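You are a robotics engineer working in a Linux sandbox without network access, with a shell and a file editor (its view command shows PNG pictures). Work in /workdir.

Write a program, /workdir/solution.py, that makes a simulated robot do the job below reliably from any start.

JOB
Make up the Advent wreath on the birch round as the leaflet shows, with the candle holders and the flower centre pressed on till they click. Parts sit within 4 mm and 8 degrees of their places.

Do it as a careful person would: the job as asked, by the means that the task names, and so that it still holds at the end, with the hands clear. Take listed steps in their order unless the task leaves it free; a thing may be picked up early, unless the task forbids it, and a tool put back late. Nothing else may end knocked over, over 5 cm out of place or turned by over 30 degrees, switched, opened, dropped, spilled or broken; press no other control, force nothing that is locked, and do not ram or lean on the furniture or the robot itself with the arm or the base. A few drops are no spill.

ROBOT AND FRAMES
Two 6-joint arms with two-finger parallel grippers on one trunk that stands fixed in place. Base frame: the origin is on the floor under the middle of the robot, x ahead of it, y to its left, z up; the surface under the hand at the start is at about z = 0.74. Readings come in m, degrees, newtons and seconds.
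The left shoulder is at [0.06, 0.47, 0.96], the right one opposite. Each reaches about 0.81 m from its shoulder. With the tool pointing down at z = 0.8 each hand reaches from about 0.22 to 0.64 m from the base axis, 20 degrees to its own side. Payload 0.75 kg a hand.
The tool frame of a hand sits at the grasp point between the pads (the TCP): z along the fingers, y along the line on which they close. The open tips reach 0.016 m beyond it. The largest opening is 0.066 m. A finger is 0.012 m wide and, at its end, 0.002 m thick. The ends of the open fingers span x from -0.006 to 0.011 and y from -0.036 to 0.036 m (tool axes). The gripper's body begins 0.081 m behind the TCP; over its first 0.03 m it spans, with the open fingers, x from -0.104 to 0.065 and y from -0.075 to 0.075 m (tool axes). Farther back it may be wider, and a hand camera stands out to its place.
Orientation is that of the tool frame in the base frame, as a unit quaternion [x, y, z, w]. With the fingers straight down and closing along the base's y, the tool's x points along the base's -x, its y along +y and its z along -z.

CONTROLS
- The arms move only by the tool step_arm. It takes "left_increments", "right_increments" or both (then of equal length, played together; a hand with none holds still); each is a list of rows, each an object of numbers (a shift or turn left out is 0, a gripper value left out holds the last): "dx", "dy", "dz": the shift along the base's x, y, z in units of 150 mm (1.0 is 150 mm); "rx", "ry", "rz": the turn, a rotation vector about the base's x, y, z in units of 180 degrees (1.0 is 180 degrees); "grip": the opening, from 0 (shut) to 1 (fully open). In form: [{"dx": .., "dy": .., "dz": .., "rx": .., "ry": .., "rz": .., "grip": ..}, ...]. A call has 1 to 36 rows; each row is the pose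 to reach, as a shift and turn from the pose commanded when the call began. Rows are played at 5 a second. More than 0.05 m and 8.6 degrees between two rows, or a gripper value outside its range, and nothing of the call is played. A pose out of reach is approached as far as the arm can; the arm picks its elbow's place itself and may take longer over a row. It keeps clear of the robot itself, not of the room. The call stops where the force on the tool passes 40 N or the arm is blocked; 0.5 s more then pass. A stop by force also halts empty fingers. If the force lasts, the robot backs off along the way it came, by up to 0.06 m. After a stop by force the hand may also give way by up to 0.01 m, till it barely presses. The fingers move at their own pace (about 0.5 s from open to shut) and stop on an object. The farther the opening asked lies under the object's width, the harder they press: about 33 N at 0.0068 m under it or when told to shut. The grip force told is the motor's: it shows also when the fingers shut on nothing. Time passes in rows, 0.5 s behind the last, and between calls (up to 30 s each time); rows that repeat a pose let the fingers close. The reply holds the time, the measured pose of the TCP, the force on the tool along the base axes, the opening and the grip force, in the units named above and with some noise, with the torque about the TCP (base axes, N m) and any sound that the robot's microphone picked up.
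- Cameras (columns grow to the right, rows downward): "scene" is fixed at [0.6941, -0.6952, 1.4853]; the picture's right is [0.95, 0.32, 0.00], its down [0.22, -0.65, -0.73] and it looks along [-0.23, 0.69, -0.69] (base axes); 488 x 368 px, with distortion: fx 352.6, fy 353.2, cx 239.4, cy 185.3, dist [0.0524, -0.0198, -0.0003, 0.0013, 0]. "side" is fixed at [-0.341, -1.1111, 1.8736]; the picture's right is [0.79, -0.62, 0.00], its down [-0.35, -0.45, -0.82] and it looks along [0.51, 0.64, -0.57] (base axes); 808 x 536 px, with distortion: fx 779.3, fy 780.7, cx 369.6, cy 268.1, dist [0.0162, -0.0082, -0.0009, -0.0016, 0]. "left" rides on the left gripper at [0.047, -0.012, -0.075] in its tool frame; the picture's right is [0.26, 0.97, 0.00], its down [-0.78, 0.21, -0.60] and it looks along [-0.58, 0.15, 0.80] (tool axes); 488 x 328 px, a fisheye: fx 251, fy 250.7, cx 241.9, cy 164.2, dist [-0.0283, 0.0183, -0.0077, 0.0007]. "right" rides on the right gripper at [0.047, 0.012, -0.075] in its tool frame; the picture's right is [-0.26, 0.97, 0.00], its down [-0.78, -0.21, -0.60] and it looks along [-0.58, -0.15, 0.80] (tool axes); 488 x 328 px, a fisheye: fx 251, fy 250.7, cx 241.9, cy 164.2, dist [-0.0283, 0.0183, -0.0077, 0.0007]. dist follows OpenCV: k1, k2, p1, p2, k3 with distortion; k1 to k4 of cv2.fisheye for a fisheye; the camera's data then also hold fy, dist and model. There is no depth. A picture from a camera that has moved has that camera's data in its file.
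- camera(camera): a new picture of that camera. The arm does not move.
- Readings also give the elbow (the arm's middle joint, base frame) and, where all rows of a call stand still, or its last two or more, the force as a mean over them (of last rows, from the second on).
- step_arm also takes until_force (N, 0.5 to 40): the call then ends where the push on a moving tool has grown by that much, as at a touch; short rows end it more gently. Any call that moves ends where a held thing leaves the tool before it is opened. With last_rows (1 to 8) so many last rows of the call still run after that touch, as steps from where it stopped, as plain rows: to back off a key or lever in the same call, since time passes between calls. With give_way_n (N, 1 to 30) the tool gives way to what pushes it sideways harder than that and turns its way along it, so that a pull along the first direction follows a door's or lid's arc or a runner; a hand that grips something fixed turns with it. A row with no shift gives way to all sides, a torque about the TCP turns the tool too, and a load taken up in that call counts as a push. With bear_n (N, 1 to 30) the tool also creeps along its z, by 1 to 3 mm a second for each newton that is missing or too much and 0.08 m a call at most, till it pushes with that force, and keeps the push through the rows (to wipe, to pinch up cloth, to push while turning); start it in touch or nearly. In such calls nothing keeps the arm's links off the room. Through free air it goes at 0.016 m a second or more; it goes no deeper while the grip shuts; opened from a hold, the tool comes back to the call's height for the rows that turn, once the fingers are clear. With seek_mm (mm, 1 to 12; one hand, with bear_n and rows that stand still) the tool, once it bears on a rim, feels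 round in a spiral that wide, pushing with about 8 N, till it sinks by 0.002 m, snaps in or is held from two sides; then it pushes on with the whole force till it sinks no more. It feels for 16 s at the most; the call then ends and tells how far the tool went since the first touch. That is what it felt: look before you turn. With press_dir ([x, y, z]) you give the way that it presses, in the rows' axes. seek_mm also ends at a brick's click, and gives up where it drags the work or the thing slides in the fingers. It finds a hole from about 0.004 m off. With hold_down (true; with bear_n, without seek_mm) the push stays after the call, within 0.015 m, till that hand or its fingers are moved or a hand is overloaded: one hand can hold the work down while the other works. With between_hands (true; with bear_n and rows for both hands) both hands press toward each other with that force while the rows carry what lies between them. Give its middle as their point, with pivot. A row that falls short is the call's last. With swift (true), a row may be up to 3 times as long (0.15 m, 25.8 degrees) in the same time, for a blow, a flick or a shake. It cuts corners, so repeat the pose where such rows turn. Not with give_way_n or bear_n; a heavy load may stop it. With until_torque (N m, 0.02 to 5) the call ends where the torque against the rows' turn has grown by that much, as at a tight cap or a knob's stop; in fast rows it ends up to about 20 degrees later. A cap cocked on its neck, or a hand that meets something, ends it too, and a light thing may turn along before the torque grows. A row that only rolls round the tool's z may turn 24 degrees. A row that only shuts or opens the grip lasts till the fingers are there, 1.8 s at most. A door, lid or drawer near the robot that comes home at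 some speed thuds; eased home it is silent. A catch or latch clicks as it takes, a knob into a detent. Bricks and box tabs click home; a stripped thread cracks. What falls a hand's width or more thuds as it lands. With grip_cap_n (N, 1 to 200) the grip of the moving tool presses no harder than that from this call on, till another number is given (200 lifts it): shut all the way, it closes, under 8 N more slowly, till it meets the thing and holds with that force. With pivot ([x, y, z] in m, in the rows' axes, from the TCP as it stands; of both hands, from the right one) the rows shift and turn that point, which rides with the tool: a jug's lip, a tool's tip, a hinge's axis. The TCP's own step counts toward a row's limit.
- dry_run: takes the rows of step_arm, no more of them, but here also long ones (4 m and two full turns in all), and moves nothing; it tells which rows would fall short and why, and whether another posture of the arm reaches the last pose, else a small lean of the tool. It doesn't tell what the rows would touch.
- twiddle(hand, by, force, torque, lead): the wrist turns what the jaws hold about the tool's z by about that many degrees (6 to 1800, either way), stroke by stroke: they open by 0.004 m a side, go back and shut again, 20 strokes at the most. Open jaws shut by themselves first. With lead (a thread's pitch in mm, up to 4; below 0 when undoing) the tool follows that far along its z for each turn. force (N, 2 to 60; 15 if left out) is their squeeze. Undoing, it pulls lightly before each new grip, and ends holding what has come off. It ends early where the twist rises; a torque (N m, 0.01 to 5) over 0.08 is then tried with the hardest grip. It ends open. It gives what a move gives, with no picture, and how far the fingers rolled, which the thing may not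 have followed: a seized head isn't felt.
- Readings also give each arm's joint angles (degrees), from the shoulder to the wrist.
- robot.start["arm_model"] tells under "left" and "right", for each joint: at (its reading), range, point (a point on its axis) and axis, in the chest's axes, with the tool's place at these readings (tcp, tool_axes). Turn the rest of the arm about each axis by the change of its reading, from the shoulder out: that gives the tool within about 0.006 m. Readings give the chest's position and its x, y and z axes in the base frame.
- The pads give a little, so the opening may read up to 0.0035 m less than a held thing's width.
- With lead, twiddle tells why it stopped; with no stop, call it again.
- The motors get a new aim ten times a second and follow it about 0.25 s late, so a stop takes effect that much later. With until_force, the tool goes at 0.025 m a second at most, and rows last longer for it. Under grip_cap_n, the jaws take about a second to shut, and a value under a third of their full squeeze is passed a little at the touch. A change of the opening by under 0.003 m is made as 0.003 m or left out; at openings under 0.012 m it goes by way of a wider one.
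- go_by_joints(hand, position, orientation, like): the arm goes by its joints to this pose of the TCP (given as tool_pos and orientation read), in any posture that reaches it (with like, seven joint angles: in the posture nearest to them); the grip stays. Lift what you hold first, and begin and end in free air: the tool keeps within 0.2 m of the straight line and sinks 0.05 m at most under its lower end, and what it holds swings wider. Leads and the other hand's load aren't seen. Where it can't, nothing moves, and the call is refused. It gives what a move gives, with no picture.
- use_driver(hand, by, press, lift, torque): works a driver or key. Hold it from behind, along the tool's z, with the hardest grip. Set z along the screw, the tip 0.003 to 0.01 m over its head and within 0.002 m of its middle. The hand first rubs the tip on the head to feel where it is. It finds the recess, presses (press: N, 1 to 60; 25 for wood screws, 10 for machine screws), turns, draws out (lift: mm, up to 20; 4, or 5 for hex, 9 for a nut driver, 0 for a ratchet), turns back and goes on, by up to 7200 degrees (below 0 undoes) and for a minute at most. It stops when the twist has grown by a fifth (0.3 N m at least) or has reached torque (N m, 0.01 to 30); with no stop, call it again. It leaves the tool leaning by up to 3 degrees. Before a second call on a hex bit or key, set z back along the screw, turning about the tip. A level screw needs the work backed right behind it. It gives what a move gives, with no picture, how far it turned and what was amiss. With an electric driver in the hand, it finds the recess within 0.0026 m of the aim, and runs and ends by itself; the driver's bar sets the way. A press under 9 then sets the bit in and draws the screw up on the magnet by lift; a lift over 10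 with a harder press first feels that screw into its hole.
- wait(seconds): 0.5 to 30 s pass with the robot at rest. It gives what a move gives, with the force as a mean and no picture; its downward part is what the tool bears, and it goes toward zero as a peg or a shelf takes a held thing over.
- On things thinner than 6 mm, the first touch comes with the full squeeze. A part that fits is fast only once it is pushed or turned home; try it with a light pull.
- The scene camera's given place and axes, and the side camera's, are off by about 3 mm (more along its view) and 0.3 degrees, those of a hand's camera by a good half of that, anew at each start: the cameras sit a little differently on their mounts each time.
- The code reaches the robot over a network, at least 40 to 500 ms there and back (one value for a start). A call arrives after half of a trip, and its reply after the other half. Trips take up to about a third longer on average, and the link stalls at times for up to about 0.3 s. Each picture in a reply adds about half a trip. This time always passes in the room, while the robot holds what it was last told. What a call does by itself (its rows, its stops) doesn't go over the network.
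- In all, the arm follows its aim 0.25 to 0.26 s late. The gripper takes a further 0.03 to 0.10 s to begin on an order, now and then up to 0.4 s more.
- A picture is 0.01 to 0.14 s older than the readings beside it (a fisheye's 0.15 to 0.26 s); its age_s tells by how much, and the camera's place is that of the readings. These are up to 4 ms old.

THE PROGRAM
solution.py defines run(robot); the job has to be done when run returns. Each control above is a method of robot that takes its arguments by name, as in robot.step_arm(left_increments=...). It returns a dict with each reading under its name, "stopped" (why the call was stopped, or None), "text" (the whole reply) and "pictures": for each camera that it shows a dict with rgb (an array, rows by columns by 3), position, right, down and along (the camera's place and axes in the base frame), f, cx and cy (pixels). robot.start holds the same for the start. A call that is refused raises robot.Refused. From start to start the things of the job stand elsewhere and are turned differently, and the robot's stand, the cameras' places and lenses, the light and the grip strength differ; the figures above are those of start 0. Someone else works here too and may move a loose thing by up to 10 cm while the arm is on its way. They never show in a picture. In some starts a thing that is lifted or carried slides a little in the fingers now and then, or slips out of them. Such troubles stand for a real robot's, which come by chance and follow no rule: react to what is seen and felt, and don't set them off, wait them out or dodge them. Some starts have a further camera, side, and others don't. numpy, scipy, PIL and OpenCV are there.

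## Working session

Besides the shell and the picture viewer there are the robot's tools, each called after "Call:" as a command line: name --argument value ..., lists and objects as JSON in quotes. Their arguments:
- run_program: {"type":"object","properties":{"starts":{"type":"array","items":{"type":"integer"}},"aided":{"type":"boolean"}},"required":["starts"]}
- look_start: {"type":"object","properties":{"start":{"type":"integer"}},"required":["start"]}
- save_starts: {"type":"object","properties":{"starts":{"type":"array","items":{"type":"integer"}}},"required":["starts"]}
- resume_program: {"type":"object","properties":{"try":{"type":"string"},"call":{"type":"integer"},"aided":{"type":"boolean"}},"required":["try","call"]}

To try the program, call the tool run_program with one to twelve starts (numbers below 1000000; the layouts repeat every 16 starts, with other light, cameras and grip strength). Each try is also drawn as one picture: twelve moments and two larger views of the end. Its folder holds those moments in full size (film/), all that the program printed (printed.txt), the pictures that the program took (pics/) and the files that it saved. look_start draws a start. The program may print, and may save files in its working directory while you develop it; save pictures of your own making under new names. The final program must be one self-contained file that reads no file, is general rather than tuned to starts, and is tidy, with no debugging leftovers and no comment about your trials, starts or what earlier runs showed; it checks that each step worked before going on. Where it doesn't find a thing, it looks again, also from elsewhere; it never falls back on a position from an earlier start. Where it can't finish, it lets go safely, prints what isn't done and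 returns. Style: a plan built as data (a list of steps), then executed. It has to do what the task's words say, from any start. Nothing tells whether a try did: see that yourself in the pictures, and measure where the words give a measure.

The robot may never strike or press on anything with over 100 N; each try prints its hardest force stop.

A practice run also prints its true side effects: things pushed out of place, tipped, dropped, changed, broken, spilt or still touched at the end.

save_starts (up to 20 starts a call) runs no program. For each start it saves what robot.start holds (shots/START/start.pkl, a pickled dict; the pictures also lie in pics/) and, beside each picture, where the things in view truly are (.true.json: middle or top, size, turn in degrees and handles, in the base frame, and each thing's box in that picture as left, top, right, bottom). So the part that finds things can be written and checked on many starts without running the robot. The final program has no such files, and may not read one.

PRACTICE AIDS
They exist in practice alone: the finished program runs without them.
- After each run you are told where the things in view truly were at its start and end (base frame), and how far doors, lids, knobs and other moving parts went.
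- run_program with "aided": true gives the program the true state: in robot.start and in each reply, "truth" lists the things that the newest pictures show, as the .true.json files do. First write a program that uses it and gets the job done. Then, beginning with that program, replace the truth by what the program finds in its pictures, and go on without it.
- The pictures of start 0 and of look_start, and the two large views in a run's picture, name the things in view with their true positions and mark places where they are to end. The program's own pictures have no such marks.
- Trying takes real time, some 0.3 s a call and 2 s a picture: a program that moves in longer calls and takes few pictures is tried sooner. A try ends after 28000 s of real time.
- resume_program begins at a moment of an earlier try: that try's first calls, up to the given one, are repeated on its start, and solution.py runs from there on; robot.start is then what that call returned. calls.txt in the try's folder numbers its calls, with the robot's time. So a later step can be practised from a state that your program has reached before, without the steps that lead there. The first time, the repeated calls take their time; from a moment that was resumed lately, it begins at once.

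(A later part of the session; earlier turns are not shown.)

```bash
cd /workdir; cat src/z_plan.py; cat src/a8_grips.py
```

```text
# ------------------------------------------------------------------- steps

SCAN = [(0.5, 0.0), (0.5, 0.2), (0.5, -0.2), (0.35, 0.0), (0.62, 0.0)]
# Lean of the hand, its turn aside, the distance, and how low in the picture the round lies.
CALIBRATION_LOOKS = {"left": [(35, 0, 0.3, 17), (35, -60, 0.3, 17), (5, -30, 0.3, 32), (20, 0, 0.25, 17), (5, 30, 0.3, 32),
                              (20, 60, 0.26, 17), (35, 60, 0.3, 17)],
                     "right": [(35, 0, 0.3, 17), (35, -30, 0.3, 17), (20, -30, 0.3, 17), (20, -30, 0.3, 32), (20, 30, 0.3, 32),
                               (35, 30, 0.3, 17)]}
WORKING_PULL, WORKING_SIDE = 0.08, 0.07
ATTEMPTS = 12


def sight_round(arm, middle, lean, aside, distance, below):
    """The round's place and a sighting of its holes from one pose; None if it isn't seen."""
    tool = raised(arm, looking(arm, middle, bearing(middle - arm.shoulder) + aside * DEG, lean * DEG, distance, below * DEG), 0)
    if solve(arm.shoulder, tool) is None:
        return None
    arm.glide(arm.joints_for(tool), rest=1)
    view = arm.look()
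    found = find_round(view)
    return found and (found[0], (view, *found[1:]))


def glimpse_round(world):
    """The rough middle of the round."""
    for x, y in SCAN:
        for arm in world.arms:
            found = sight_round(arm, np.array([x, y, ROUND_TOP]), 30, 0, 0.34, 17)
            arm.glide(arm.joints_for(arm.home))
            if found:
                return np.r_[found[0][:2], ROUND_TOP]
    raise Trouble("the round is nowhere to be seen")


def calibrate(world):
    """Learn the errors of both arms, and the place of the round and of the mat, from the holes."""
    calibration, found = world.calibration, []
    for arm in world.arms:
        arm.jump(arm.joints_for(arm.home))
    middle = glimpse_round(world)
    debug('glimpse', middle / MM)
    for arm in world.arms:
        own = []
        for shift in (0, 0.04, -0.04):
            if len(own) < 4:
                own += filter(None, (sight_round(arm, middle + [0, shift, 0], *look) for look in CALIBRATION_LOOKS[arm.side]))
        arm.glide(arm.joints_for(arm.home))
        if len(own) < 3:
            raise Trouble(f"the {arm.side} camera doesn't find the round")
        found += own
    spots, sightings = zip(*found)
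    calibration.spot[:] = np.median(spots, axis=0)
    if not calibration.learn(sightings):
        raise Trouble("the views of the round don't agree")
    calibration.mat[:] = calibration.spot
    for arm in world.arms:
        ring = carry(world.mat, lathe(np.array([[MAT_TOP, 0.15]]), 36))[None]
        shades = np.vstack([sample(view.smooth, view.place().project(ring))[0] for view, _, _ in sightings if view.arm is arm])
        arm.white = np.log(np.median(shades[(shades[:, 1] > 70) & (shades[:, 2] > 0.82 * shades[:, 1])], axis=0) + 6)
    debug('calibrated', [len(s[2]) for s in sightings], calibration.miss, calibration.spot / [MM, MM, DEG])


def survey(world):
    """Look over the table and note the parts."""
    views = list(tour(world, world.mat, SURVEY))
    world.calibration.learn([world.calibration.sighting(view, range(12, 24), 3 * MM) for view in views])
    take_stock(world, [view.place() for view in views], STOCK)
    debug('stock', *world.loose)
    search(world, STOCK, views)


def draw_near(world):
    """Slide the round by its stem to where both hands reach all of it."""
    arm, calibration, grip = world.arms[0], world.calibration, 0.026 * UP
    goal = carry(world.mat, [-WORKING_PULL, np.clip(WORKING_SIDE - calibration.mat[1], -0.028, 0.028), ROUND_TOP]) + grip
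    for _ in range(3):
        middle = calibration.middle
        tool = pose(middle + grip, attitude(bearing(middle - arm.shoulder), 35 * DEG)) @ pose(-0.008 * UP)
        follow_round(world, [approach(world, Grasp(0, 0.024, arm, tool))], 0.01)
        stem = carry(inverse(close_in(arm, shifted(tool, calibration.middle - middle))), calibration.middle + grip) * [1, 0, 1]
        if arm.width > 3 * MM:
            for _ in range(12):
                left = -arm.offset(stem, goal)
                if norm(left[:2]) < 4 * MM:
                    break
                arm.shift(left * min(1, 0.03 / norm(left)), rows=5, rest=1)
            arm.relax()
            calibration.spot[:2] = carry(arm.tool, stem)[:2]
        let_go(arm, 0.03)
        locate_round(world)
        if norm(calibration.middle + grip - goal) < 0.012:
            return
    raise Trouble("the round doesn't come along")


def fill_next(world, places):
    """Bring a part to the first of these places that one can be brought to, or else turn one more handily."""
    kind = places[0].kind
    if not any(part.kind is kind for part in world.loose) or any(part.kind is kind for part in world.vanished[-1:]):
        search(world, [kind])
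    parts = [part for part in world.loose if part.kind is kind]
    if not parts:
        raise Trouble(f"no {kind.name} is to be found")
    astray = [part for part in parts if norm(part.middle - world.calibration.middle) < ROUND.radius]
    moves = {part: direct_moves(world, part, places) for part in astray or parts}
    options = [(rank, moves[part][place][0], part) for part in moves for rank, place in enumerate(places) if place in moves[part]]
    part = inspect(world, min(options, key=lambda option: option[:2])[2] if options else next(iter(moves)))
    moves = direct_moves(world, part, places)
    place = next((place for place in places if place in moves), None)
    if place is None:
        return turn_about(world, part)
    cost, grasp = moves[place]
    debug('MOVE', kind.name, place.hole, grasp.arm.side, grasp.lean / DEG, cost, place=place)
    pick_up(world, part, grasp)
    return set_in(world, grasp.arm, place)


def mount(world, *places):
    """Fill these places with parts of their kind."""
    fruitless, trouble = 0, None
    while empty := [place for place in places if place not in world.filled]:
        if fruitless == ATTEMPTS:
            raise trouble or Trouble(f"no grip takes a {empty[0].kind.name} to its place")
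        try:
            if trouble:
                locate_round(world)
            trouble = None
            fill_next(world, empty)
        except Trouble as caught:
            debug('TROUBLE', caught)
            trouble = caught
            recover(world)
        fruitless = 0 if any(place in world.filled for place in empty) else fruitless + 1


def review(world):
    """Look the wreath over and put back any pick or candle that has come out."""
    locate_round(world)
    views = [look_at(world, arm, world.calibration.middle + 0.02 * UP, aside * DEG, 48 * DEG, 0.27)
             for arm, aside in product(world.arms, (-45, 0, 45))]
    gone = []
    for place in world.filled:
        part = place.part.moved(world.wreath)
        scores = [likeness(world, unhidden(world, view, part.middle), part) for view in views if view]
        scores = [score for score, share in scores if share > 0.3]
        debug('review', place.kind.name, place.hole, np.array(scores))
        if place.kind in (CONE, BAUBLE, CANDLE) and scores and np.median(scores) < 0:
            gone.append(place)
    world.filled = [place for place in world.filled if place not in gone]
    for place in gone:
        mount(world, place)


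def push_back(world):
    """Push the round by its rim to where it stood."""
    arm, calibration = world.arms[0], world.calibration
    for _ in range(4):
        way = (calibration.mat - calibration.spot) * [1, 1, 0]
        if norm(way) < 0.025:
            return
        rim = calibration.middle - unit(way) * (ROUND.radius + 0.012) - 0.014 * UP
        tool = pose(rim, attitude(bearing(way), 30 * DEG)) @ pose(-0.016 * UP)
        if at_ease(arm, tool) is None:
            break
        travel(world, arm, shifted(tool, 0.04 * way_back(tool)), opening=0.05)
        arm.line(tool, pace=0.008)
        arm.line(shifted(tool, way + 0.019 * unit(way)), pace=0.005, rest=1)
        arm.line(shifted(arm.tool, -0.02 * unit(way)), pace=0.008)
        calibration.spot[:2] = calibration.mat[:2]
        locate_round(world)
    raise Trouble("the round doesn't go back")


PLAN = [("calibrate the arms", calibrate),
        ("find the parts", survey),
        ("draw the round within reach", draw_near),
        ("green whorl on the stem", mount, Place(GREEN, None, ROUND_TOP, STEM_TOP)),
        ("red whorl on the stem", mount, Place(RED, None, ROUND_TOP + 0.012, STEM_TOP, spin=-90 * DEG)),
        ("flower centre pressed on", mount, Place(CENTRE, None, ROUND_TOP + 0.024, STEM_TOP, clicks=True)),
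        ("candle holders pressed in", mount, *(Place(HOLDER, hole, HOLDER_FOOT, ROUND_TOP, clicks=True) for hole in (9, 0, 6, 3))),
        ("pine cones in", mount, *(Place(CONE, hole, ROUND_TOP - HOLE_DEPTH, ROUND_TOP) for hole in (10, 7, 1, 4))),
        ("baubles in", mount, *(Place(BAUBLE, hole, ROUND_TOP - HOLE_DEPTH, ROUND_TOP) for hole in (8, 11, 2, 5))),
        ("candles in", mount, *(Place(CANDLE, hole, HOLDER_FOOT + 0.020, HOLDER_FOOT + 0.037) for hole in (0, 9, 3, 6))),
        ("see that all still sits", review),
        ("push the round back", push_back)]


def run(robot):
    world = World([Arm(robot, "left"), Arm(robot, "right")])
    for done, (name, action, *details) in enumerate(PLAN):
        try:
            action(world, *details)
        except Trouble as trouble:
            print(f"Stopped: {trouble}. Not done: " + "; ".join(step[0] for step in PLAN[done:]))
            recover(world)
            with suppress(Trouble):
                push_back(world)
            break
    for arm in world.arms:
        with suppress(Trouble):
            park(world, arm)


# ---------------------------------------------------------------- planning

STEM_TOP, HOLDER_FOOT = 0.806, ROUND_TOP - 0.014
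# The width in the fingers, and the height of either the pads' middle or the fingertips' lower corner.
GRIPS = {GREEN: (16, 5.2, "corner"), RED: (16, 5.2, "corner"), CENTRE: (17.4, 3.5, "corner"), HOLDER: (27.6, 21.7, "corner"),
         CONE: (35, 31, "pad"), BAUBLE: (33.4, 37.8, "pad"), CANDLE: (20.6, 70, "pad")}
PRESSING_LEANS, PLACING_LEANS, ALL_LEANS = (np.arange(*span) * DEG for span in ((0, 46, 5), (0, 71, 5), (-130, 131, 10)))
# The tilts at which a part rests on level ground and can be taken again.
HANDY_TILTS = {GREEN: (0,), RED: (0,), CENTRE: (0, 90), HOLDER: (49, 104), CONE: (98,), BAUBLE: (67,), CANDLE: (90,)}
TURNS = np.arange(0, 360, 10) * DEG


@dataclass(frozen=True)
class Place:
    """Where a part belongs, in the frame of the round. It starts to go in at the height of the mouth."""
    kind: Kind
    hole: int | None
    foot: float
    mouth: float
    spin: float = 0.0
    clicks: bool = False

    @property
    def part(self):
        spot = np.zeros(2) if self.hole is None else holes_of(0, 0, 0)[self.hole, :2]
        return Part(self.kind, pose(np.r_[spot, self.foot], rot_z(self.spin)))


def width_of(kind):
    return GRIPS[kind][0] * MM


def gripped(kind, lean):
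    """A part in the tool frame, its foot turned by lean from the fingers' way toward the camera."""
    _, height, by = GRIPS[kind]
    axis = -np.array([np.sin(lean), 0, np.cos(lean)])
    anchor = np.array([1.5, 0, 9 if kind is CANDLE else 6])
    if by == "corner":
        depth = 6 * np.sin(lean)**2
        anchor, height = np.array([1.5 + 5 * np.clip(3 * lean, -1, 1), 0, 16 - depth]), height + depth * np.cos(lean)
    return Part(kind, pose((anchor - height * axis) * MM, rot_y(np.pi + lean)))


def way_back(tool):
    """The direction in which open fingers come and go: up and back, in their own plane."""
    return unit(UP - tool[2, 1] * tool[:3, 1] - tool[:3, 2])


def crowding(world, tool, opening):
    """A cost for the hand's nearness to things, there and on its way back; None if it would touch."""
    shape = hand_points(opening)
    needs = np.where(shape[:, 2] > 0, 1.5, np.where(shape[:, 2] > -70 * MM, 3.5, 7)) * MM
    cost = 0
    for back in (0, 0.015, 0.04):
        spare = world.distance(carry(shifted(tool, back * way_back(tool)), shape)) - needs
        if spare.min() < 0:
            return None
        cost += sum(np.exp(-spare[needs == need].min() / (5 * MM)) for need in set(needs))
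    return cost


def handling(world, arm, tool, kind, lift=0.045):
    """The cost of taking or leaving a part with this tool frame, and the opening to use; None if it can't be done.

    Frames near those that were tried before cost more.
    """
    if tool[2, 2] > -0.25 or abs(tool[2, 1]) > 0.65:
        return None
    efforts = [at_ease(arm, shifted(tool, shift)) for shift in (0 * UP, lift * UP, 0.04 * way_back(tool))]
    if None in efforts:
        return None
    stale = sum(3 * np.exp(-(norm((tool - old)[:3, 3]) / 0.02)**2 - np.sum((tool - old)[:3, :3]**2) / 0.3) for old in world.tried)
    for extra, penalty in ((0.016, 0), (0.009, 1.5)):
        cost = crowding(world, tool, width_of(kind) + extra)
        if cost is not None:
            return cost + penalty + stale + np.mean(efforts) + 8 * tool[2, 1]**2, width_of(kind) + extra
    return None


@dataclass
class Grasp:
    cost: float
    opening: float
    arm: Arm
    tool: np.ndarray
    lean: float = 0.0


def sunk(world, part):
    """How deep a loose part seems to lie in the ground; the hand errs by as much there."""
    return (0 if world.socketed(part) else np.clip(-world.fixed_distance(part.points).min(), 0, 5 * MM)) * UP


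def grasps(world, arm, part, leans):
    """All ways for an arm to take a part with the closing line square to its axis."""
    found, error = [], sunk(world, part)
    for lean in (lean for lean in leans if GRIPS[part.kind][2] == "pad" or abs(lean) < 91 * DEG):
        from_part = inverse(gripped(part.kind, lean).frame)
        for roll in TURNS:
            tool = part.frame @ pose(np.zeros(3), rot_z(roll)) @ from_part
            if result := handling(world, arm, shifted(tool, error), part.kind):
                found.append(Grasp(*result, arm, tool, lean))
    return found


def rough_grasps(world, arm, part):
    """Ways to take a part near its middle with the closing line level, whichever way it points."""
    found, error = [], sunk(world, part)
    for yaw, lean in product(TURNS, np.arange(-50, 51, 10) * DEG):
        for aside, depth in ((0, 6), (0, 10), (0, 14), (-7, 8), (7, 8), (0, 18), (-11, 8), (11, 8)):
            tool = pose(part.middle, attitude(yaw, lean)) @ pose(np.array([aside - 1.5, 0, -depth]) * MM)
            if result := handling(world, arm, shifted(tool, error), part.kind):
                awkward = 6 * abs(tool[:3, 1] @ part.axis) + 0.3 * (depth + abs(aside))
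                found.append(Grasp(result[0] + awkward, result[1], arm, tool, angle_between(tool[:3, 2], -part.axis)))
                break
    return found


def placings(world, arm, place, held):
    """All ways to put a held part in its place: cost, tool frame and opening, the best first."""
    kind, target, found = place.kind, place.part.moved(world.wreath), []
    mouth = np.r_[target.foot[:2], place.mouth + 3 * MM]
    square = bearing(target.foot - arm.shoulder) + np.pi / 2 - bearing((target.frame @ inverse(held.frame))[:3, 1])
    for spin in np.arange(kind.leaves) * 2 * np.pi / kind.leaves if kind.leaves else square + TURNS:
        tool = target.frame @ pose(np.zeros(3), rot_z(spin)) @ inverse(held.frame)
        if result := handling(world, arm, tool, kind, place.mouth - place.foot + 0.015):
            eye = carry(tool, arm.mount[:3, 3]) + (place.mouth - place.foot + 8 * MM) * UP
            blind = place.hole is not None and world.clearance(mouth + np.linspace(0.25, 0.9, 9)[:, None] * (eye - mouth)) < 3 * MM
            askew = np.sin(spin - square)**2
            found.append((result[0] + 2 * blind * (not place.clicks) + (6 if place.clicks else 0.7) * askew, tool, result[1]))
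    return sorted(found, key=lambda option: option[0])


def direct_moves(world, part, places):
    """For each place that one grasp can take a part to: the cost and that grasp."""
    moves, ends = {}, {}
    for arm in world.arms:
        for grasp in sorted(grasps(world, arm, part, PRESSING_LEANS if places[0].clicks else PLACING_LEANS), key=lambda grasp: grasp.cost):
            cost = grasp.cost + ((grasp.lean - (10 if places[0].clicks else 35) * DEG) / (20 * DEG))**2
            for place in places:
                key = arm, place, grasp.lean, part.kind.leaves and id(grasp)
                if place not in moves or cost < moves[place][0]:
                    if key not in ends:
                        ends[key] = placings(world.without(part), arm, place, part.moved(inverse(grasp.tool)))
                    if ends[key] and (place not in moves or cost + ends[key][0][0] < moves[place][0]):
                        moves[place] = cost + ends[key][0][0], grasp
    return moves


def free_spots(world, arm, radius):
    """Level patches of the mat or the table with room around them, the handiest for an arm first."""
    spots = carry(world.mat, lattice(range(-260, 150, 15), range(-420, 440, 20), (MAT_TOP / MM, TABLE_TOP / MM)))
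    ring = lathe(np.array([[0, 0], [0, radius / 2], [0, radius]]), 12)
    level = np.abs(world.fixed_distance(spots[:, None] + ring + 4 * MM * UP) - 4 * MM).max(1) < 1 * MM
    spots = spots[level & (norm(spots[:, :2] - world.calibration.spot[:2]) > ROUND.radius + radius)]
    room = np.minimum(world.distance(spots + 0.06 * UP), np.min([part.distance(spots + 0.02 * UP) for part in world.parts + [world.round]], axis=0))
    costs = (np.abs(norm(spots - arm.shoulder) - 0.5) / 0.12)**2 + np.exp((radius + 0.02 - room) / 0.015)
    return spots[np.argsort(costs)]


def layings(world, arm, held):
    """Ways to lay a held part down so that it is easy to take again: cost, tool frame and opening, the best first."""
    kind, found, attitudes = held.kind, [], []
    for lean in np.arange(-55, 56, 5) * DEG:
        tilt = held.moved(pose(np.zeros(3), attitude(0, lean))).tilt
        attitudes.append(min((3 * rest + abs(tilt - rest) / (6 * DEG), lean, rest) for rest in np.array(HANDY_TILTS[kind]) * DEG))
    spots = free_spots(world, arm, max(kind.radius, kind.height / 2) + 0.008)[:60:5]
    for unhandy, lean, rest in sorted(attitudes):
        for (rank, spot), yaw in product(enumerate(spots), TURNS[::3]):
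            if found and unhandy + 0.2 * rank + 2 > found[0][0]:
                break
            part = held.moved(pose(np.zeros(3), attitude(yaw, lean)))
            tool = pose(spot - np.r_[part.middle[:2], part.points[:, 2].min() - 1.5 * MM], attitude(yaw, lean))
            if result := handling(world, arm, tool, kind):
                lying = kind.at(spot, np.sin(rest) * heading(bearing(part.axis)) + np.cos(rest) * UP)
                lying = lying.moved(pose((spot[2] - lying.points[:, 2].min()) * UP))
                again = min([grasp.cost for grasp in grasps(world, arm, lying, [max(rest - 42 * DEG, 0.42 * rest) or 35 * DEG])] + [12])
                found = sorted(found + [(unhandy + 0.2 * rank + result[0] + again, tool, result[1])], key=lambda option: option[0])
    return found
```

```bash
cd /workdir; cat src/a3_arm.py; cat src/a6_search.py
```

```text
# -------------------------------------------------------------------- arms

MAX_OPENING, PRESS_LIMIT = 0.066, 31.0
# How far a joint rests from its aim after being dragged to larger or to smaller angles.
LAG_UP = np.array([-0.22, 0.35, -0.3, -0.25, -0.25, -0.25]) * DEG
LAG_DOWN = np.array([0.2, 2.5, 0.7, 0.25, 0.45, 0.25]) * DEG
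PLAY_DOUBT = np.array([0.1, 0.2, 0.3, 0.4, 0.3, 0.3]) * DEG
STIFFNESS = np.array([43, 265, 227, 10, 37, 10])


def between(start, end, pace, spin=6 * DEG):
    """Frames along a straight line, the end included."""
    shift, twist = (end - start)[:3, 3], turn_of(end[:3, :3] @ start[:3, :3].T)
    count = int(np.ceil(max(norm(shift) / pace, norm(twist) / spin, 1)))
    return [pose(start[:3, 3] + share * shift, turn(share * twist) @ start[:3, :3])
            for share in np.arange(1, count + 1) / count]


def sweep(shoulder, start, end, pace=0.03):
    """Joint angles along a straight line in joint space, easing out."""
    for count in range(1, 200):
        path = start + np.sin(np.linspace(0, np.pi / 2, count + 1))[:, None] * (end - start)
        frames = [forward(shoulder, q) for q in path]
        if all(len(between(a, b, pace)) == 1 for a, b in zip(frames, frames[1:])):
            return list(path[1:])


class Play:
    """Guesses at the two ends of each joint's dead band, sharpened by how the joint answers small moves."""

    def __init__(self, random, lag):
        self.random = random
        self.ends = np.array([LAG_UP, LAG_DOWN])[:, None] + random.normal(size=(400, 6)) * PLAY_DOUBT
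        self.ends += random.normal(size=self.ends.shape) * (LAG_DOWN - LAG_UP) / 7
        self.learn(lag, np.zeros(6))

    def moves(self, lag, guesses=None):
        """How far the joints would move from these lags behind their aims, by each guess."""
        low, high = self.ends[:, :guesses]
        return np.clip(lag[..., None, :], low, high) - lag[..., None, :]

    def learn(self, lag, moved):
        odds = (1 + ((self.moves(lag) - moved) / (0.15 * DEG))**2)**-3
        for joint, chance in enumerate((odds / odds.sum(0)).T):
            self.ends[:, :, joint] = self.ends[:, self.random.choice(len(chance), len(chance), p=chance), joint]
        self.ends += self.random.normal(size=self.ends.shape) * 0.04 * DEG


class Arm:
    """One arm. Joint angles are the motors'; frames are the calibrated ones."""

    def __init__(self, robot, side):
        self.robot, self.side, self.errors = robot, side, np.zeros(12)
        model, start = robot.start["arm_model"][side], robot.start
        self.shoulder = np.array(start["chest position"]) + np.array(model["point"][1]) @ np.array(start["chest axes"])
        self.read(start)
        self.aim = self.q.copy()
        self.mount = inverse(forward(self.shoulder, self.q)) @ camera_frame(start["pictures"][side])
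        self.random = np.random.default_rng(0)
        self.home = pose([0.36, 0.5 * np.sign(self.shoulder[1]), 1.0], attitude(0, 10 * DEG))
        self.load = self.white = self.other = self.play = None
        self.clicked = False

    def read(self, reply):
        """Take a reply in; the joint angles are refined by the tool's pose, which is told more finely."""
        mirror = -np.sign(self.shoulder[1])
        q = (np.delete(reply[self.side + "_joint angles"], 2) * [mirror, 1, 1, mirror, 1, mirror] - [0, 0, 90, 0, 0, 0]) * DEG
        told = pose(reply[self.side + "_tool_pos"], Rotation.from_quat(reply[self.side + "_orientation"]).as_matrix())

        def misfit(angles):
            tool = forward(self.shoulder, angles)
            return np.r_[(tool - told)[:3, 3] / (0.1 * MM), turn_of(tool[:3, :3] @ told[:3, :3].T) / (0.05 * DEG), (angles - q) / (0.04 * DEG)]

        self.q = q - np.linalg.lstsq(jacobian(misfit, q), misfit(q), rcond=None)[0]
        self.width, self.force = reply[self.side + "_width"], np.array(reply[self.side + "_contact_force"])
        self.reply = reply

    def order(self, control, **arguments):
        try:
            reply = getattr(self.robot, control)(**arguments)
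        except self.robot.Refused as refusal:
            raise Trouble(f"refused: {refusal}") from refusal
        self.clicked |= "snap" in reply["text"]
        self.read(reply)
        self.other.read(reply)
        return reply

    def tool_at(self, q):
        return forward(self.shoulder, q + self.errors[:6])

    @property
    def tool(self):
        return self.tool_at(self.q)

    @property
    def parked(self):
        return norm((self.tool - self.home)[:3, 3]) < 0.05

    @property
    def shape(self):
        """Points on the hand and on its load, in the tool frame."""
        return np.vstack([hand_points(self.width)] + ([self.load.points] if self.load else []))

    def joints_for(self, tool):
        return backward(self.shoulder, tool) - self.errors[:6]

    def look(self):
        reply = self.robot.camera(camera=self.side)
        self.other.clicked |= "snap" in reply["text"]
        self.clicked |= "snap" in reply["text"]
        return View(reply["pictures"][self.side], self)

    def send(self, frames, grip=None, **options):
        """Play motor frames as the rows of one call."""
        origin, rows = forward(self.shoulder, self.aim), []
        for frame in frames:
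            shift, spin = (frame - origin)[:3, 3] / 0.15, turn_of(frame[:3, :3] @ origin[:3, :3].T) / np.pi
            rows.append(dict(zip(("dx", "dy", "dz", "rx", "ry", "rz"), np.r_[shift, spin].round(9).tolist())))
            if grip is not None:
                rows[-1]["grip"] = float(np.clip(grip / MAX_OPENING, 0, 1))
        reply = self.order("step_arm", **{self.side + "_increments": rows}, **options)
        self.aim = self.q.copy() if reply["stopped"] else backward(self.shoulder, frames[-1])
        if reply["stopped"]:
            raise Stopped(reply["stopped"])
        if "out of reach" in reply["text"]:
            self.hold()

    def shift(self, shift, rows=1, rest=0, **options):
        origin = forward(self.shoulder, self.aim)
        shares = np.minimum(np.arange(1, rows + rest + 1) / rows, 1)
        self.send([shifted(origin, share * np.asarray(shift)) for share in shares], **options)

    def set_grip(self, opening, **options):
        self.shift(np.zeros(3), grip=opening, **options)

    def relax(self):
        """Aim so that the arm neither moves nor pushes."""
        frames = between(forward(self.shoulder, self.aim), forward(self.shoulder, self.q - (LAG_UP + LAG_DOWN) / 2), 0.006, 2 * DEG)[-30:]
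        self.send(frames + frames[-1:])

    def drive(self, path, rest=0, **options):
        """Drag the joints along a path of angles, each aim leading by the joint's friction."""
        frames, last, lag = [forward(self.shoulder, self.aim)], self.q, self.q - self.aim
        for q in path:
            moving = np.clip(np.abs(q - last) / (0.15 * DEG), 0, 1)
            lag = np.clip(lag + moving * (np.where(q > last, LAG_UP, LAG_DOWN) - lag), LAG_UP, LAG_DOWN)
            frames += between(frames[-1], forward(self.shoulder, q - lag), 0.049, 8.5 * DEG)
            last = q
        frames = frames[1:] + frames[-1:] * rest
        for first in range(0, len(frames), 36):
            self.send(frames[first:first + 36], **options)
        self.play = Play(self.random, self.q - self.aim)

    def line(self, tool, pace=0.015, **options):
        self.drive([self.joints_for(frame) for frame in between(self.tool, tool, pace)], **options)

    def glide(self, q, **options):
        self.drive(sweep(self.shoulder, self.q, q), **options)

    def jump(self, q):
        """Go to q by the robot's own planner, which also resets its aim."""
        tool = forward(self.shoulder, q)
        self.order("go_by_joints", hand=self.side, position=tool[:3, 3].tolist(), like=list(self.reply[self.side + "_joint angles"]),
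                   orientation=Rotation.from_matrix(tool[:3, :3]).as_quat().tolist())
        self.aim = np.array(q)

    def hold(self):
        """Reset the aim to where the arm stands."""
        self.jump(self.q - (LAG_UP + LAG_DOWN) / 2)

    def offset(self, point, target):
        return carry(self.tool, point) - target

    def leverage(self, point):
        """How a point of the tool moves with each joint."""
        return jacobian(lambda q: carry(self.tool_at(q), point), self.q)

    def nudge(self, point, target, weights=(1, 1, 0.5), push=0.0):
        """One shift of the aim that should bring a point of the tool, which bears down with a push, to a target.

        Shifts are preferred that leave the wrist at rest and the shoulder ready to sink.
        Tells by how many newtons the push has grown, if something held the point up.
        """
        origin, before, moving = forward(self.shoulder, self.aim), self.q, self.leverage(point)
        aiming = jacobian(lambda shift: backward(self.shoulder, shifted(origin, shift)), np.zeros(3))
        wanted, lag, yielding = -self.offset(point, target), before - self.aim, moving[2] / STIFFNESS
        low, high = self.play.ends.mean(1)
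        if push:
            lag = np.clip(lag - push * yielding, low, high)
        best = wanted
        for spread in (12 * MM, 5 * MM, 2 * MM, 0.7 * MM):
            shifts = np.vstack([best, best + self.random.normal(size=(1000, 3)) * spread])
            lags = lag - shifts @ aiming.T
            moves = self.play.moves(lags, 16)
            misses = (moves @ moving.T - wanted) * weights
            unrest = np.c_[0.5 * np.maximum(lags[:, 1] - low[1], 0), 0.25 * moves.mean(1)[:, 2:]] * MM / DEG
            best = shifts[np.argmin(norm(misses.mean(1))**2 + 0.3 * misses.var(1).sum(1) + norm(unrest)**2 + 0.001 * norm(shifts)**2)]
        expected = moving @ self.play.moves(lag - aiming @ best).mean(0)
        debug('nudge', best / MM, 'want', wanted / MM, 'exp', expected / MM, (self.play.moves(lag - aiming @ best).mean(0) / DEG).round(2).tolist())
        self.shift(best, rows=int(norm(best) / 0.008) + 1, rest=1)
        debug('   got', moving @ (self.q - before) / MM, ((self.q - before) / DEG).round(2).tolist())
        return (moving @ (self.q - before) - expected)[2] / (moving[2] @ yielding)

    def steer(self, point, target, weights=(1, 1, 0.5)):
        """A nudge in free air, which also teaches where the joints' dead bands end."""
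        before = self.q
        self.nudge(point, target, weights)
        self.play.learn(before - self.aim, self.q - before)

    def settle(self, point, target, tolerance, tries):
        """Steer until a point of the tool is at a target."""
        tolerance = np.asarray(tolerance)
        for _ in range(tries):
            if norm(self.offset(point, target) / tolerance) > 1:
                self.steer(point, target, tolerance.min() / tolerance)

    def sink(self, point, target, force, push=0.0):
        """Take a point of the tool straight down to a target, pushing with no more than a force; tells the push."""
        for _ in range(12):
            height = self.offset(point, target)[2]
            if height < 0.5 * MM or push > force or self.clicked:
                break
            push = max(push + self.nudge(point, target + max(height - 3 * MM, -1 * MM) * UP, (1, 1, 0.7), push), 0.0)
            debug('  sink', self.offset(point, target) / MM, push, self.force, (self.q - self.aim) / DEG)
        return push

    def press(self, point, spot, inward):
        """Bear down harder and harder till a click, keeping a point of the tool over a spot; wiggle at the end."""
        drawn = np.zeros(3)
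        with suppress(Stopped):
            for _ in range(25):
                if self.clicked or self.force[2] > PRESS_LIMIT:
                    break
                moving = self.leverage(point)
                give = moving @ (moving[2] / STIFFNESS)
                before, drawn = drawn, drawn - 0.7 * self.offset(point, spot) * [1, 1, 0]
                drawn *= min(1, 3 * MM / max(norm(drawn), MM))
                self.shift(drawn - before - 2.5 * give * [inward, inward, 1], rows=2, rest=1)
                debug('  press', self.offset(point, spot) / MM, self.force, (self.q - self.aim) / DEG)
            outward = heading(bearing(spot - self.shoulder))
            for way in (outward, np.cross(UP, outward)):
                if not self.clicked:
                    origin = forward(self.shoulder, self.aim)
                    self.send([shifted(origin, size * MM * way) for size in (2, 4, 4, 2, 0, -2, -4, -4, -2, 0)])
                    debug('  press wiggle', self.offset(point, spot) / MM, self.force, (self.q - self.aim) / DEG)


# ------------------------------------------------------------------ search

def fibonacci(count):
    height = 1 - (2 * np.arange(count) + 1) / count
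    return np.sqrt(1 - height**2)[:, None] * heading(np.arange(count) * np.pi * (3 - 5**0.5)) + height[:, None] * UP


AXES = np.vstack([UP, fibonacci(900)[:730]])
AXIS_FRAMES = np.array([swing(UP, axis) for axis in AXES])
REST_TILTS = {CENTRE: (90,), CANDLE: (90,), HOLDER: (45, 104)}


def colour_spots(world, kind, views):
    """Places where the views agree on a kind's colour, the likeliest first."""
    grid = carry(world.mat, lattice(range(-312, 250, 6), range(-540, 660, 6), range(745, 826, 8)))
    height = world.fixed_distance(grid)
    grid = grid[(height > min(kind.middle, kind.core) - 7 * MM) & (height < kind.middle + 5 * MM)]
    votes, voters = np.zeros((2, len(grid)))
    for view in views:
        pixels, far = view.project(grid), norm(grid - view.eye)
        weight = world.in_sight(view.eye, grid) * np.minimum(0.3 / far, 1)**3
        for size, share in ((0.55, 0.7), (1.0, 0.3)):
            half = (size * kind.core * view.focal[0] / far + 0.5)[:, None]
            low, high = (np.rint(pixels + 0.5 + side * half).astype(int) for side in (-1, 1))
            area = np.prod(high - low, 1)
            (x0, y0), (x1, y1) = (np.clip(corner, 0, view.clear.shape[::-1]).T for corner in (low, high))
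            for tally, image in ((votes, view.colours[kind.colour] * view.clear), (voters, view.clear)):
                sums = cv2.integral(image)
                tally += share * weight * (sums[y1, x1] - sums[y0, x1] - sums[y1, x0] + sums[y0, x0]) / area
    scores = votes / (voters + 0.7)
    while scores.max() > -0.1:
        spot = grid[np.argmax(scores)]
        scores[norm(grid - spot) < max(1.4 * kind.core, 0.018)] = -1
        yield spot


def unrest(world, kind, middle, frames):
    """For each turn of a part about its middle: how many mm it is sunk in, hovering or free to topple."""
    points = middle + (kind.hull - kind.middle * UP) @ frames.transpose(0, 2, 1)
    axes, gaps = frames[:, :, 2], world.distance(points)
    falling = unit(axes * axes[:, 2:] - UP)
    body = kind.hull[:, 2] > kind.middle / 2
    topple = world.distance(points[:, body] + 4 * MM * falling[:, None]).min(1) + 1.5 * MM
    propped = gaps[:, kind.hull[:, 2] < 1 * MM].min(1) * (axes[:, 2] > np.cos(70 * DEG))
    faults = [-gaps.min(1) - 2.5 * MM, np.maximum(gaps.min(1), propped) - 2.5 * MM, topple * (np.abs(axes[:, 2]) < np.cos(12 * DEG))]
    return np.sum(np.clip(faults, 0, 12 * MM), 0) / MM


def pin_signs(world, view, kind, middle, axes=AXES):
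    """For each axis, how much a view speaks for a pick's pin (and cap) lying along it and ending where it should."""
    heights = np.r_[-7, -4.5, np.linspace(1.5, 20 if kind is BAUBLE else 13, 9)] * MM
    points = middle + (heights[:, None] - kind.middle) * axes[:, None]
    rays = unit(points - view.eye)
    passing = np.sum((middle - points) * rays, -1)
    hidden = (passing < 0) & (norm(middle - points - passing[..., None] * rays) < kind.core + 2 * MM)
    flank = unit(np.cross(axes[:, None], rays)) * 5.5 * MM
    pixels = view.project(points)
    left, centre, right = (sample(view.colours["pin"], view.project(points + side * flank)) for side in (-1, 0, 1))
    signs = np.clip((centre - np.maximum(left, right)) * 1.5, -0.3, 1.3) - 0.3
    if kind is BAUBLE:
        signs[:, -3:] = sample(view.colours["brass"], pixels[:, -3:])
    signs = signs * sample(view.clear, pixels) * ~hidden * world.in_sight(view.eye, points)
    overrun = np.maximum(signs[:, :2].min(1), 0) * (np.abs(np.sum(axes * rays[:, 0], 1)) < 0.8)
    return signs[:, 2:].mean(1) - overrun


def end_sign(world, view, part):
    """How much a view speaks for a pick's pin, or the bore of the flower centre, being at this end."""
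    if part.kind in (CONE, BAUBLE):
        return pin_signs(world, view, part.kind, part.middle, part.axis[None])[0]
    if part.kind is not CENTRE:
        return 0
    inner, outer = (sample(view.colours["bore"], view.project(carry(part.frame, lathe(np.array([[0, radius]]), 12)))[None]).mean()
                    for radius in (1.3 * MM, 6.5 * MM))
    shown = sample(view.clear, view.project(part.foot)[None, None])[0, 0]
    return np.clip(inner - outer - 0.7, -1, 1) * np.clip(3 * faces(view, part) - 0.6, 0, 1) * shown


def match(world, part, views):
    """How much like the part the views look where it should be; near views count more."""
    scores, shares = np.array([likeness(world, view, part) for view in views]).T
    scores = 0.7 * scores + [0.8 * agreement(world, view, part) - 0.25 for view in views]
    weights = shares * [world.in_sight(view.eye, part.points + 3 * MM * UP).mean()**2 / norm(view.eye - part.middle)**2 for view in views]
    return scores @ weights / (weights.sum() + 1.5)


def showing(world, views, point, count):
    """The nearest views that show a point."""
    shown = [view for view in views if sample(view.clear, view.project(point)[None, None]) > 0.5 and world.in_sight(view.eye, point + 6 * MM * UP)]
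    return sorted(shown, key=lambda view: norm(view.eye - point))[:count]


def recognise(world, kind, middle, views):
    """The resting pose of a part near a point that explains the views best, how well, and whether its ends are certain."""
    loose, level = doubt(12 * MM, 0.3), doubt(12 * MM, (0.03, 0.03, 0.3))
    views = [unhidden(world, view, middle) for view in views]
    if kind.leaves:
        seeds = [kind.at(middle, UP, spin) for spin in np.arange(4) * np.pi / 2 / kind.leaves]
        parts = [fit(world, seed, views, doubt(20 * MM, (0.1, 0.1, 0.5)), (14, 10, 10, 6, 4, 3, 2, 2)) for seed in seeds]
    elif kind in REST_TILTS:
        axes = [np.sin(tilt * DEG) * heading(k * np.pi / 4) + np.cos(tilt * DEG) * UP for tilt in REST_TILTS[kind] for k in range(8)]
        parts = [fit(world, kind.at(middle, axis), views[:3], loose, (10, 6, 4)) for axis in axes + [-UP]]
        parts = sorted(parts, key=lambda part: -match(world, part, views[:3]))[:3]
        parts = [fit(world, part, views, loose, (6, 4, 2, 2)) for part in parts] + [fit(world, kind.at(middle), views, level)]
    else:
        parts = [fit(world, kind.at(middle), views, level)]
        middle = fit(world, parts[0], views, loose, (4, 3)).middle
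        support = sum(pin_signs(world, view, kind, middle) * min(0.2 / norm(view.eye - middle), 1) for view in views)
        support -= 0.08 * unrest(world, kind, middle, AXIS_FRAMES)
        for _ in range(4):
            axis = AXES[np.argmax(support)]
            support[AXES @ axis > np.cos(28 * DEG)] = -np.inf
            parts.append(fit(world, kind.at(middle, axis), views, doubt(5 * MM, 0.09), (6, 3, 2)))

    def judged(part):
        socketed = world.socketed(part)
        faults = -15 if socketed else unrest(world, kind, part.middle, part.frame[None, :3, :3])[0]
        signs = np.sort([end_sign(world, view, part) for view in views])
        merit = match(world, part, views) - 0.02 * faults + 0.2 * np.clip(signs.sum(), -1, 2) - 0.03 * part.tilt
        plain = socketed or (part.tilt < 20 * DEG if kind is CENTRE else kind not in (CONE, BAUBLE))
        return merit, part, plain or signs[-1] > 0.7 or signs[-2] > 0.25

    verdicts = sorted(map(judged, parts), key=lambda verdict: -verdict[0])
    merit, part, shown = verdicts[0]
    rival = max([other for other, turned, _ in verdicts if angle_between(turned.axis, part.axis) > 20 * DEG] + [0.35])
    return part, merit, shown and merit > rival + 0.15


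def unmixed(world, views, kind):
    """The views without the known parts that have the colour of a kind."""
    return [view.without(*(part.points for part in world.parts if part.kind.colour == kind.colour)) for view in views]


def unhidden(world, view, point):
    """A view without the known parts that stand before a point."""
    return view.without(*(part.points for part in world.parts
                          if not part.kind.leaves and norm(part.middle - view.eye) < norm(point - view.eye) - 0.02))


def take_stock(world, views, kinds):
    """Add the missing parts that the views show to the world's loose ones."""
    for kind in filter(world.missing, kinds):
        rest = unmixed(world, views, kind)
        slots = list(world.calibration.holes()[CANDLE_SLOTS] + (kind.middle - HOLE_DEPTH) * UP) if kind is CANDLE else []
        for spot in islice(chain(slots, colour_spots(world, kind, rest)), 30):
            near = showing(world, rest, spot, 4)
            dismissed = sum(part.kind is kind and norm(part.middle - spot) < 0.02 for part in world.vanished) > 1
            if len(near) > 1 and not dismissed and not world.taken(spot, 5 * MM):
                part, merit, _ = recognise(world, kind, spot, near)
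                if merit > 0.3 and not world.taken(part.middle, 2 * MM):
                    world.loose.append(part)
            if not world.missing(kind):
                break


def in_hand(world, views, held):
    """The pose of a held part in the tool frame, and its likeness; the first view is that hand's own."""
    tool = views[0].tool
    guess = held.moved(tool)
    known = doubt(np.array([2.5, 1.5, 2.5]) * MM, np.array([2, 10, 2]) * DEG, tool)
    slides = [slide * guess.axis for slide in (0, 0.007, -0.007, -0.014)]
    seeds = [np.r_[slide, 0, 0, 0] for slide in slides] + [np.r_[0, 0, 0, tip * tool[:3, 1]] for tip in (-0.8, -0.5, -0.25, 0.25, 0.5, 0.8)]

    def alike(part):
        return np.mean([likeness(world, view, part)[0] for view in views])

    def score(part):
        edges = np.mean([agreement(world, view, part) for view in views])
        pin = np.mean([end_sign(world, view, part) for view in views])
        return edges + 0.5 * alike(part) + 0.15 * pin - 4 * norm(part.middle - guess.middle) - 0.1 * angle_between(part.axis, guess.axis)

    part = max((fit(world, guess.changed(seed), views, known, (8, 5, 3, 3)) for seed in seeds), key=score)
    part = fit(world, part, views, known, (3, 2, 2), guess)
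    return part.moved(inverse(tool)), alike(part)
```

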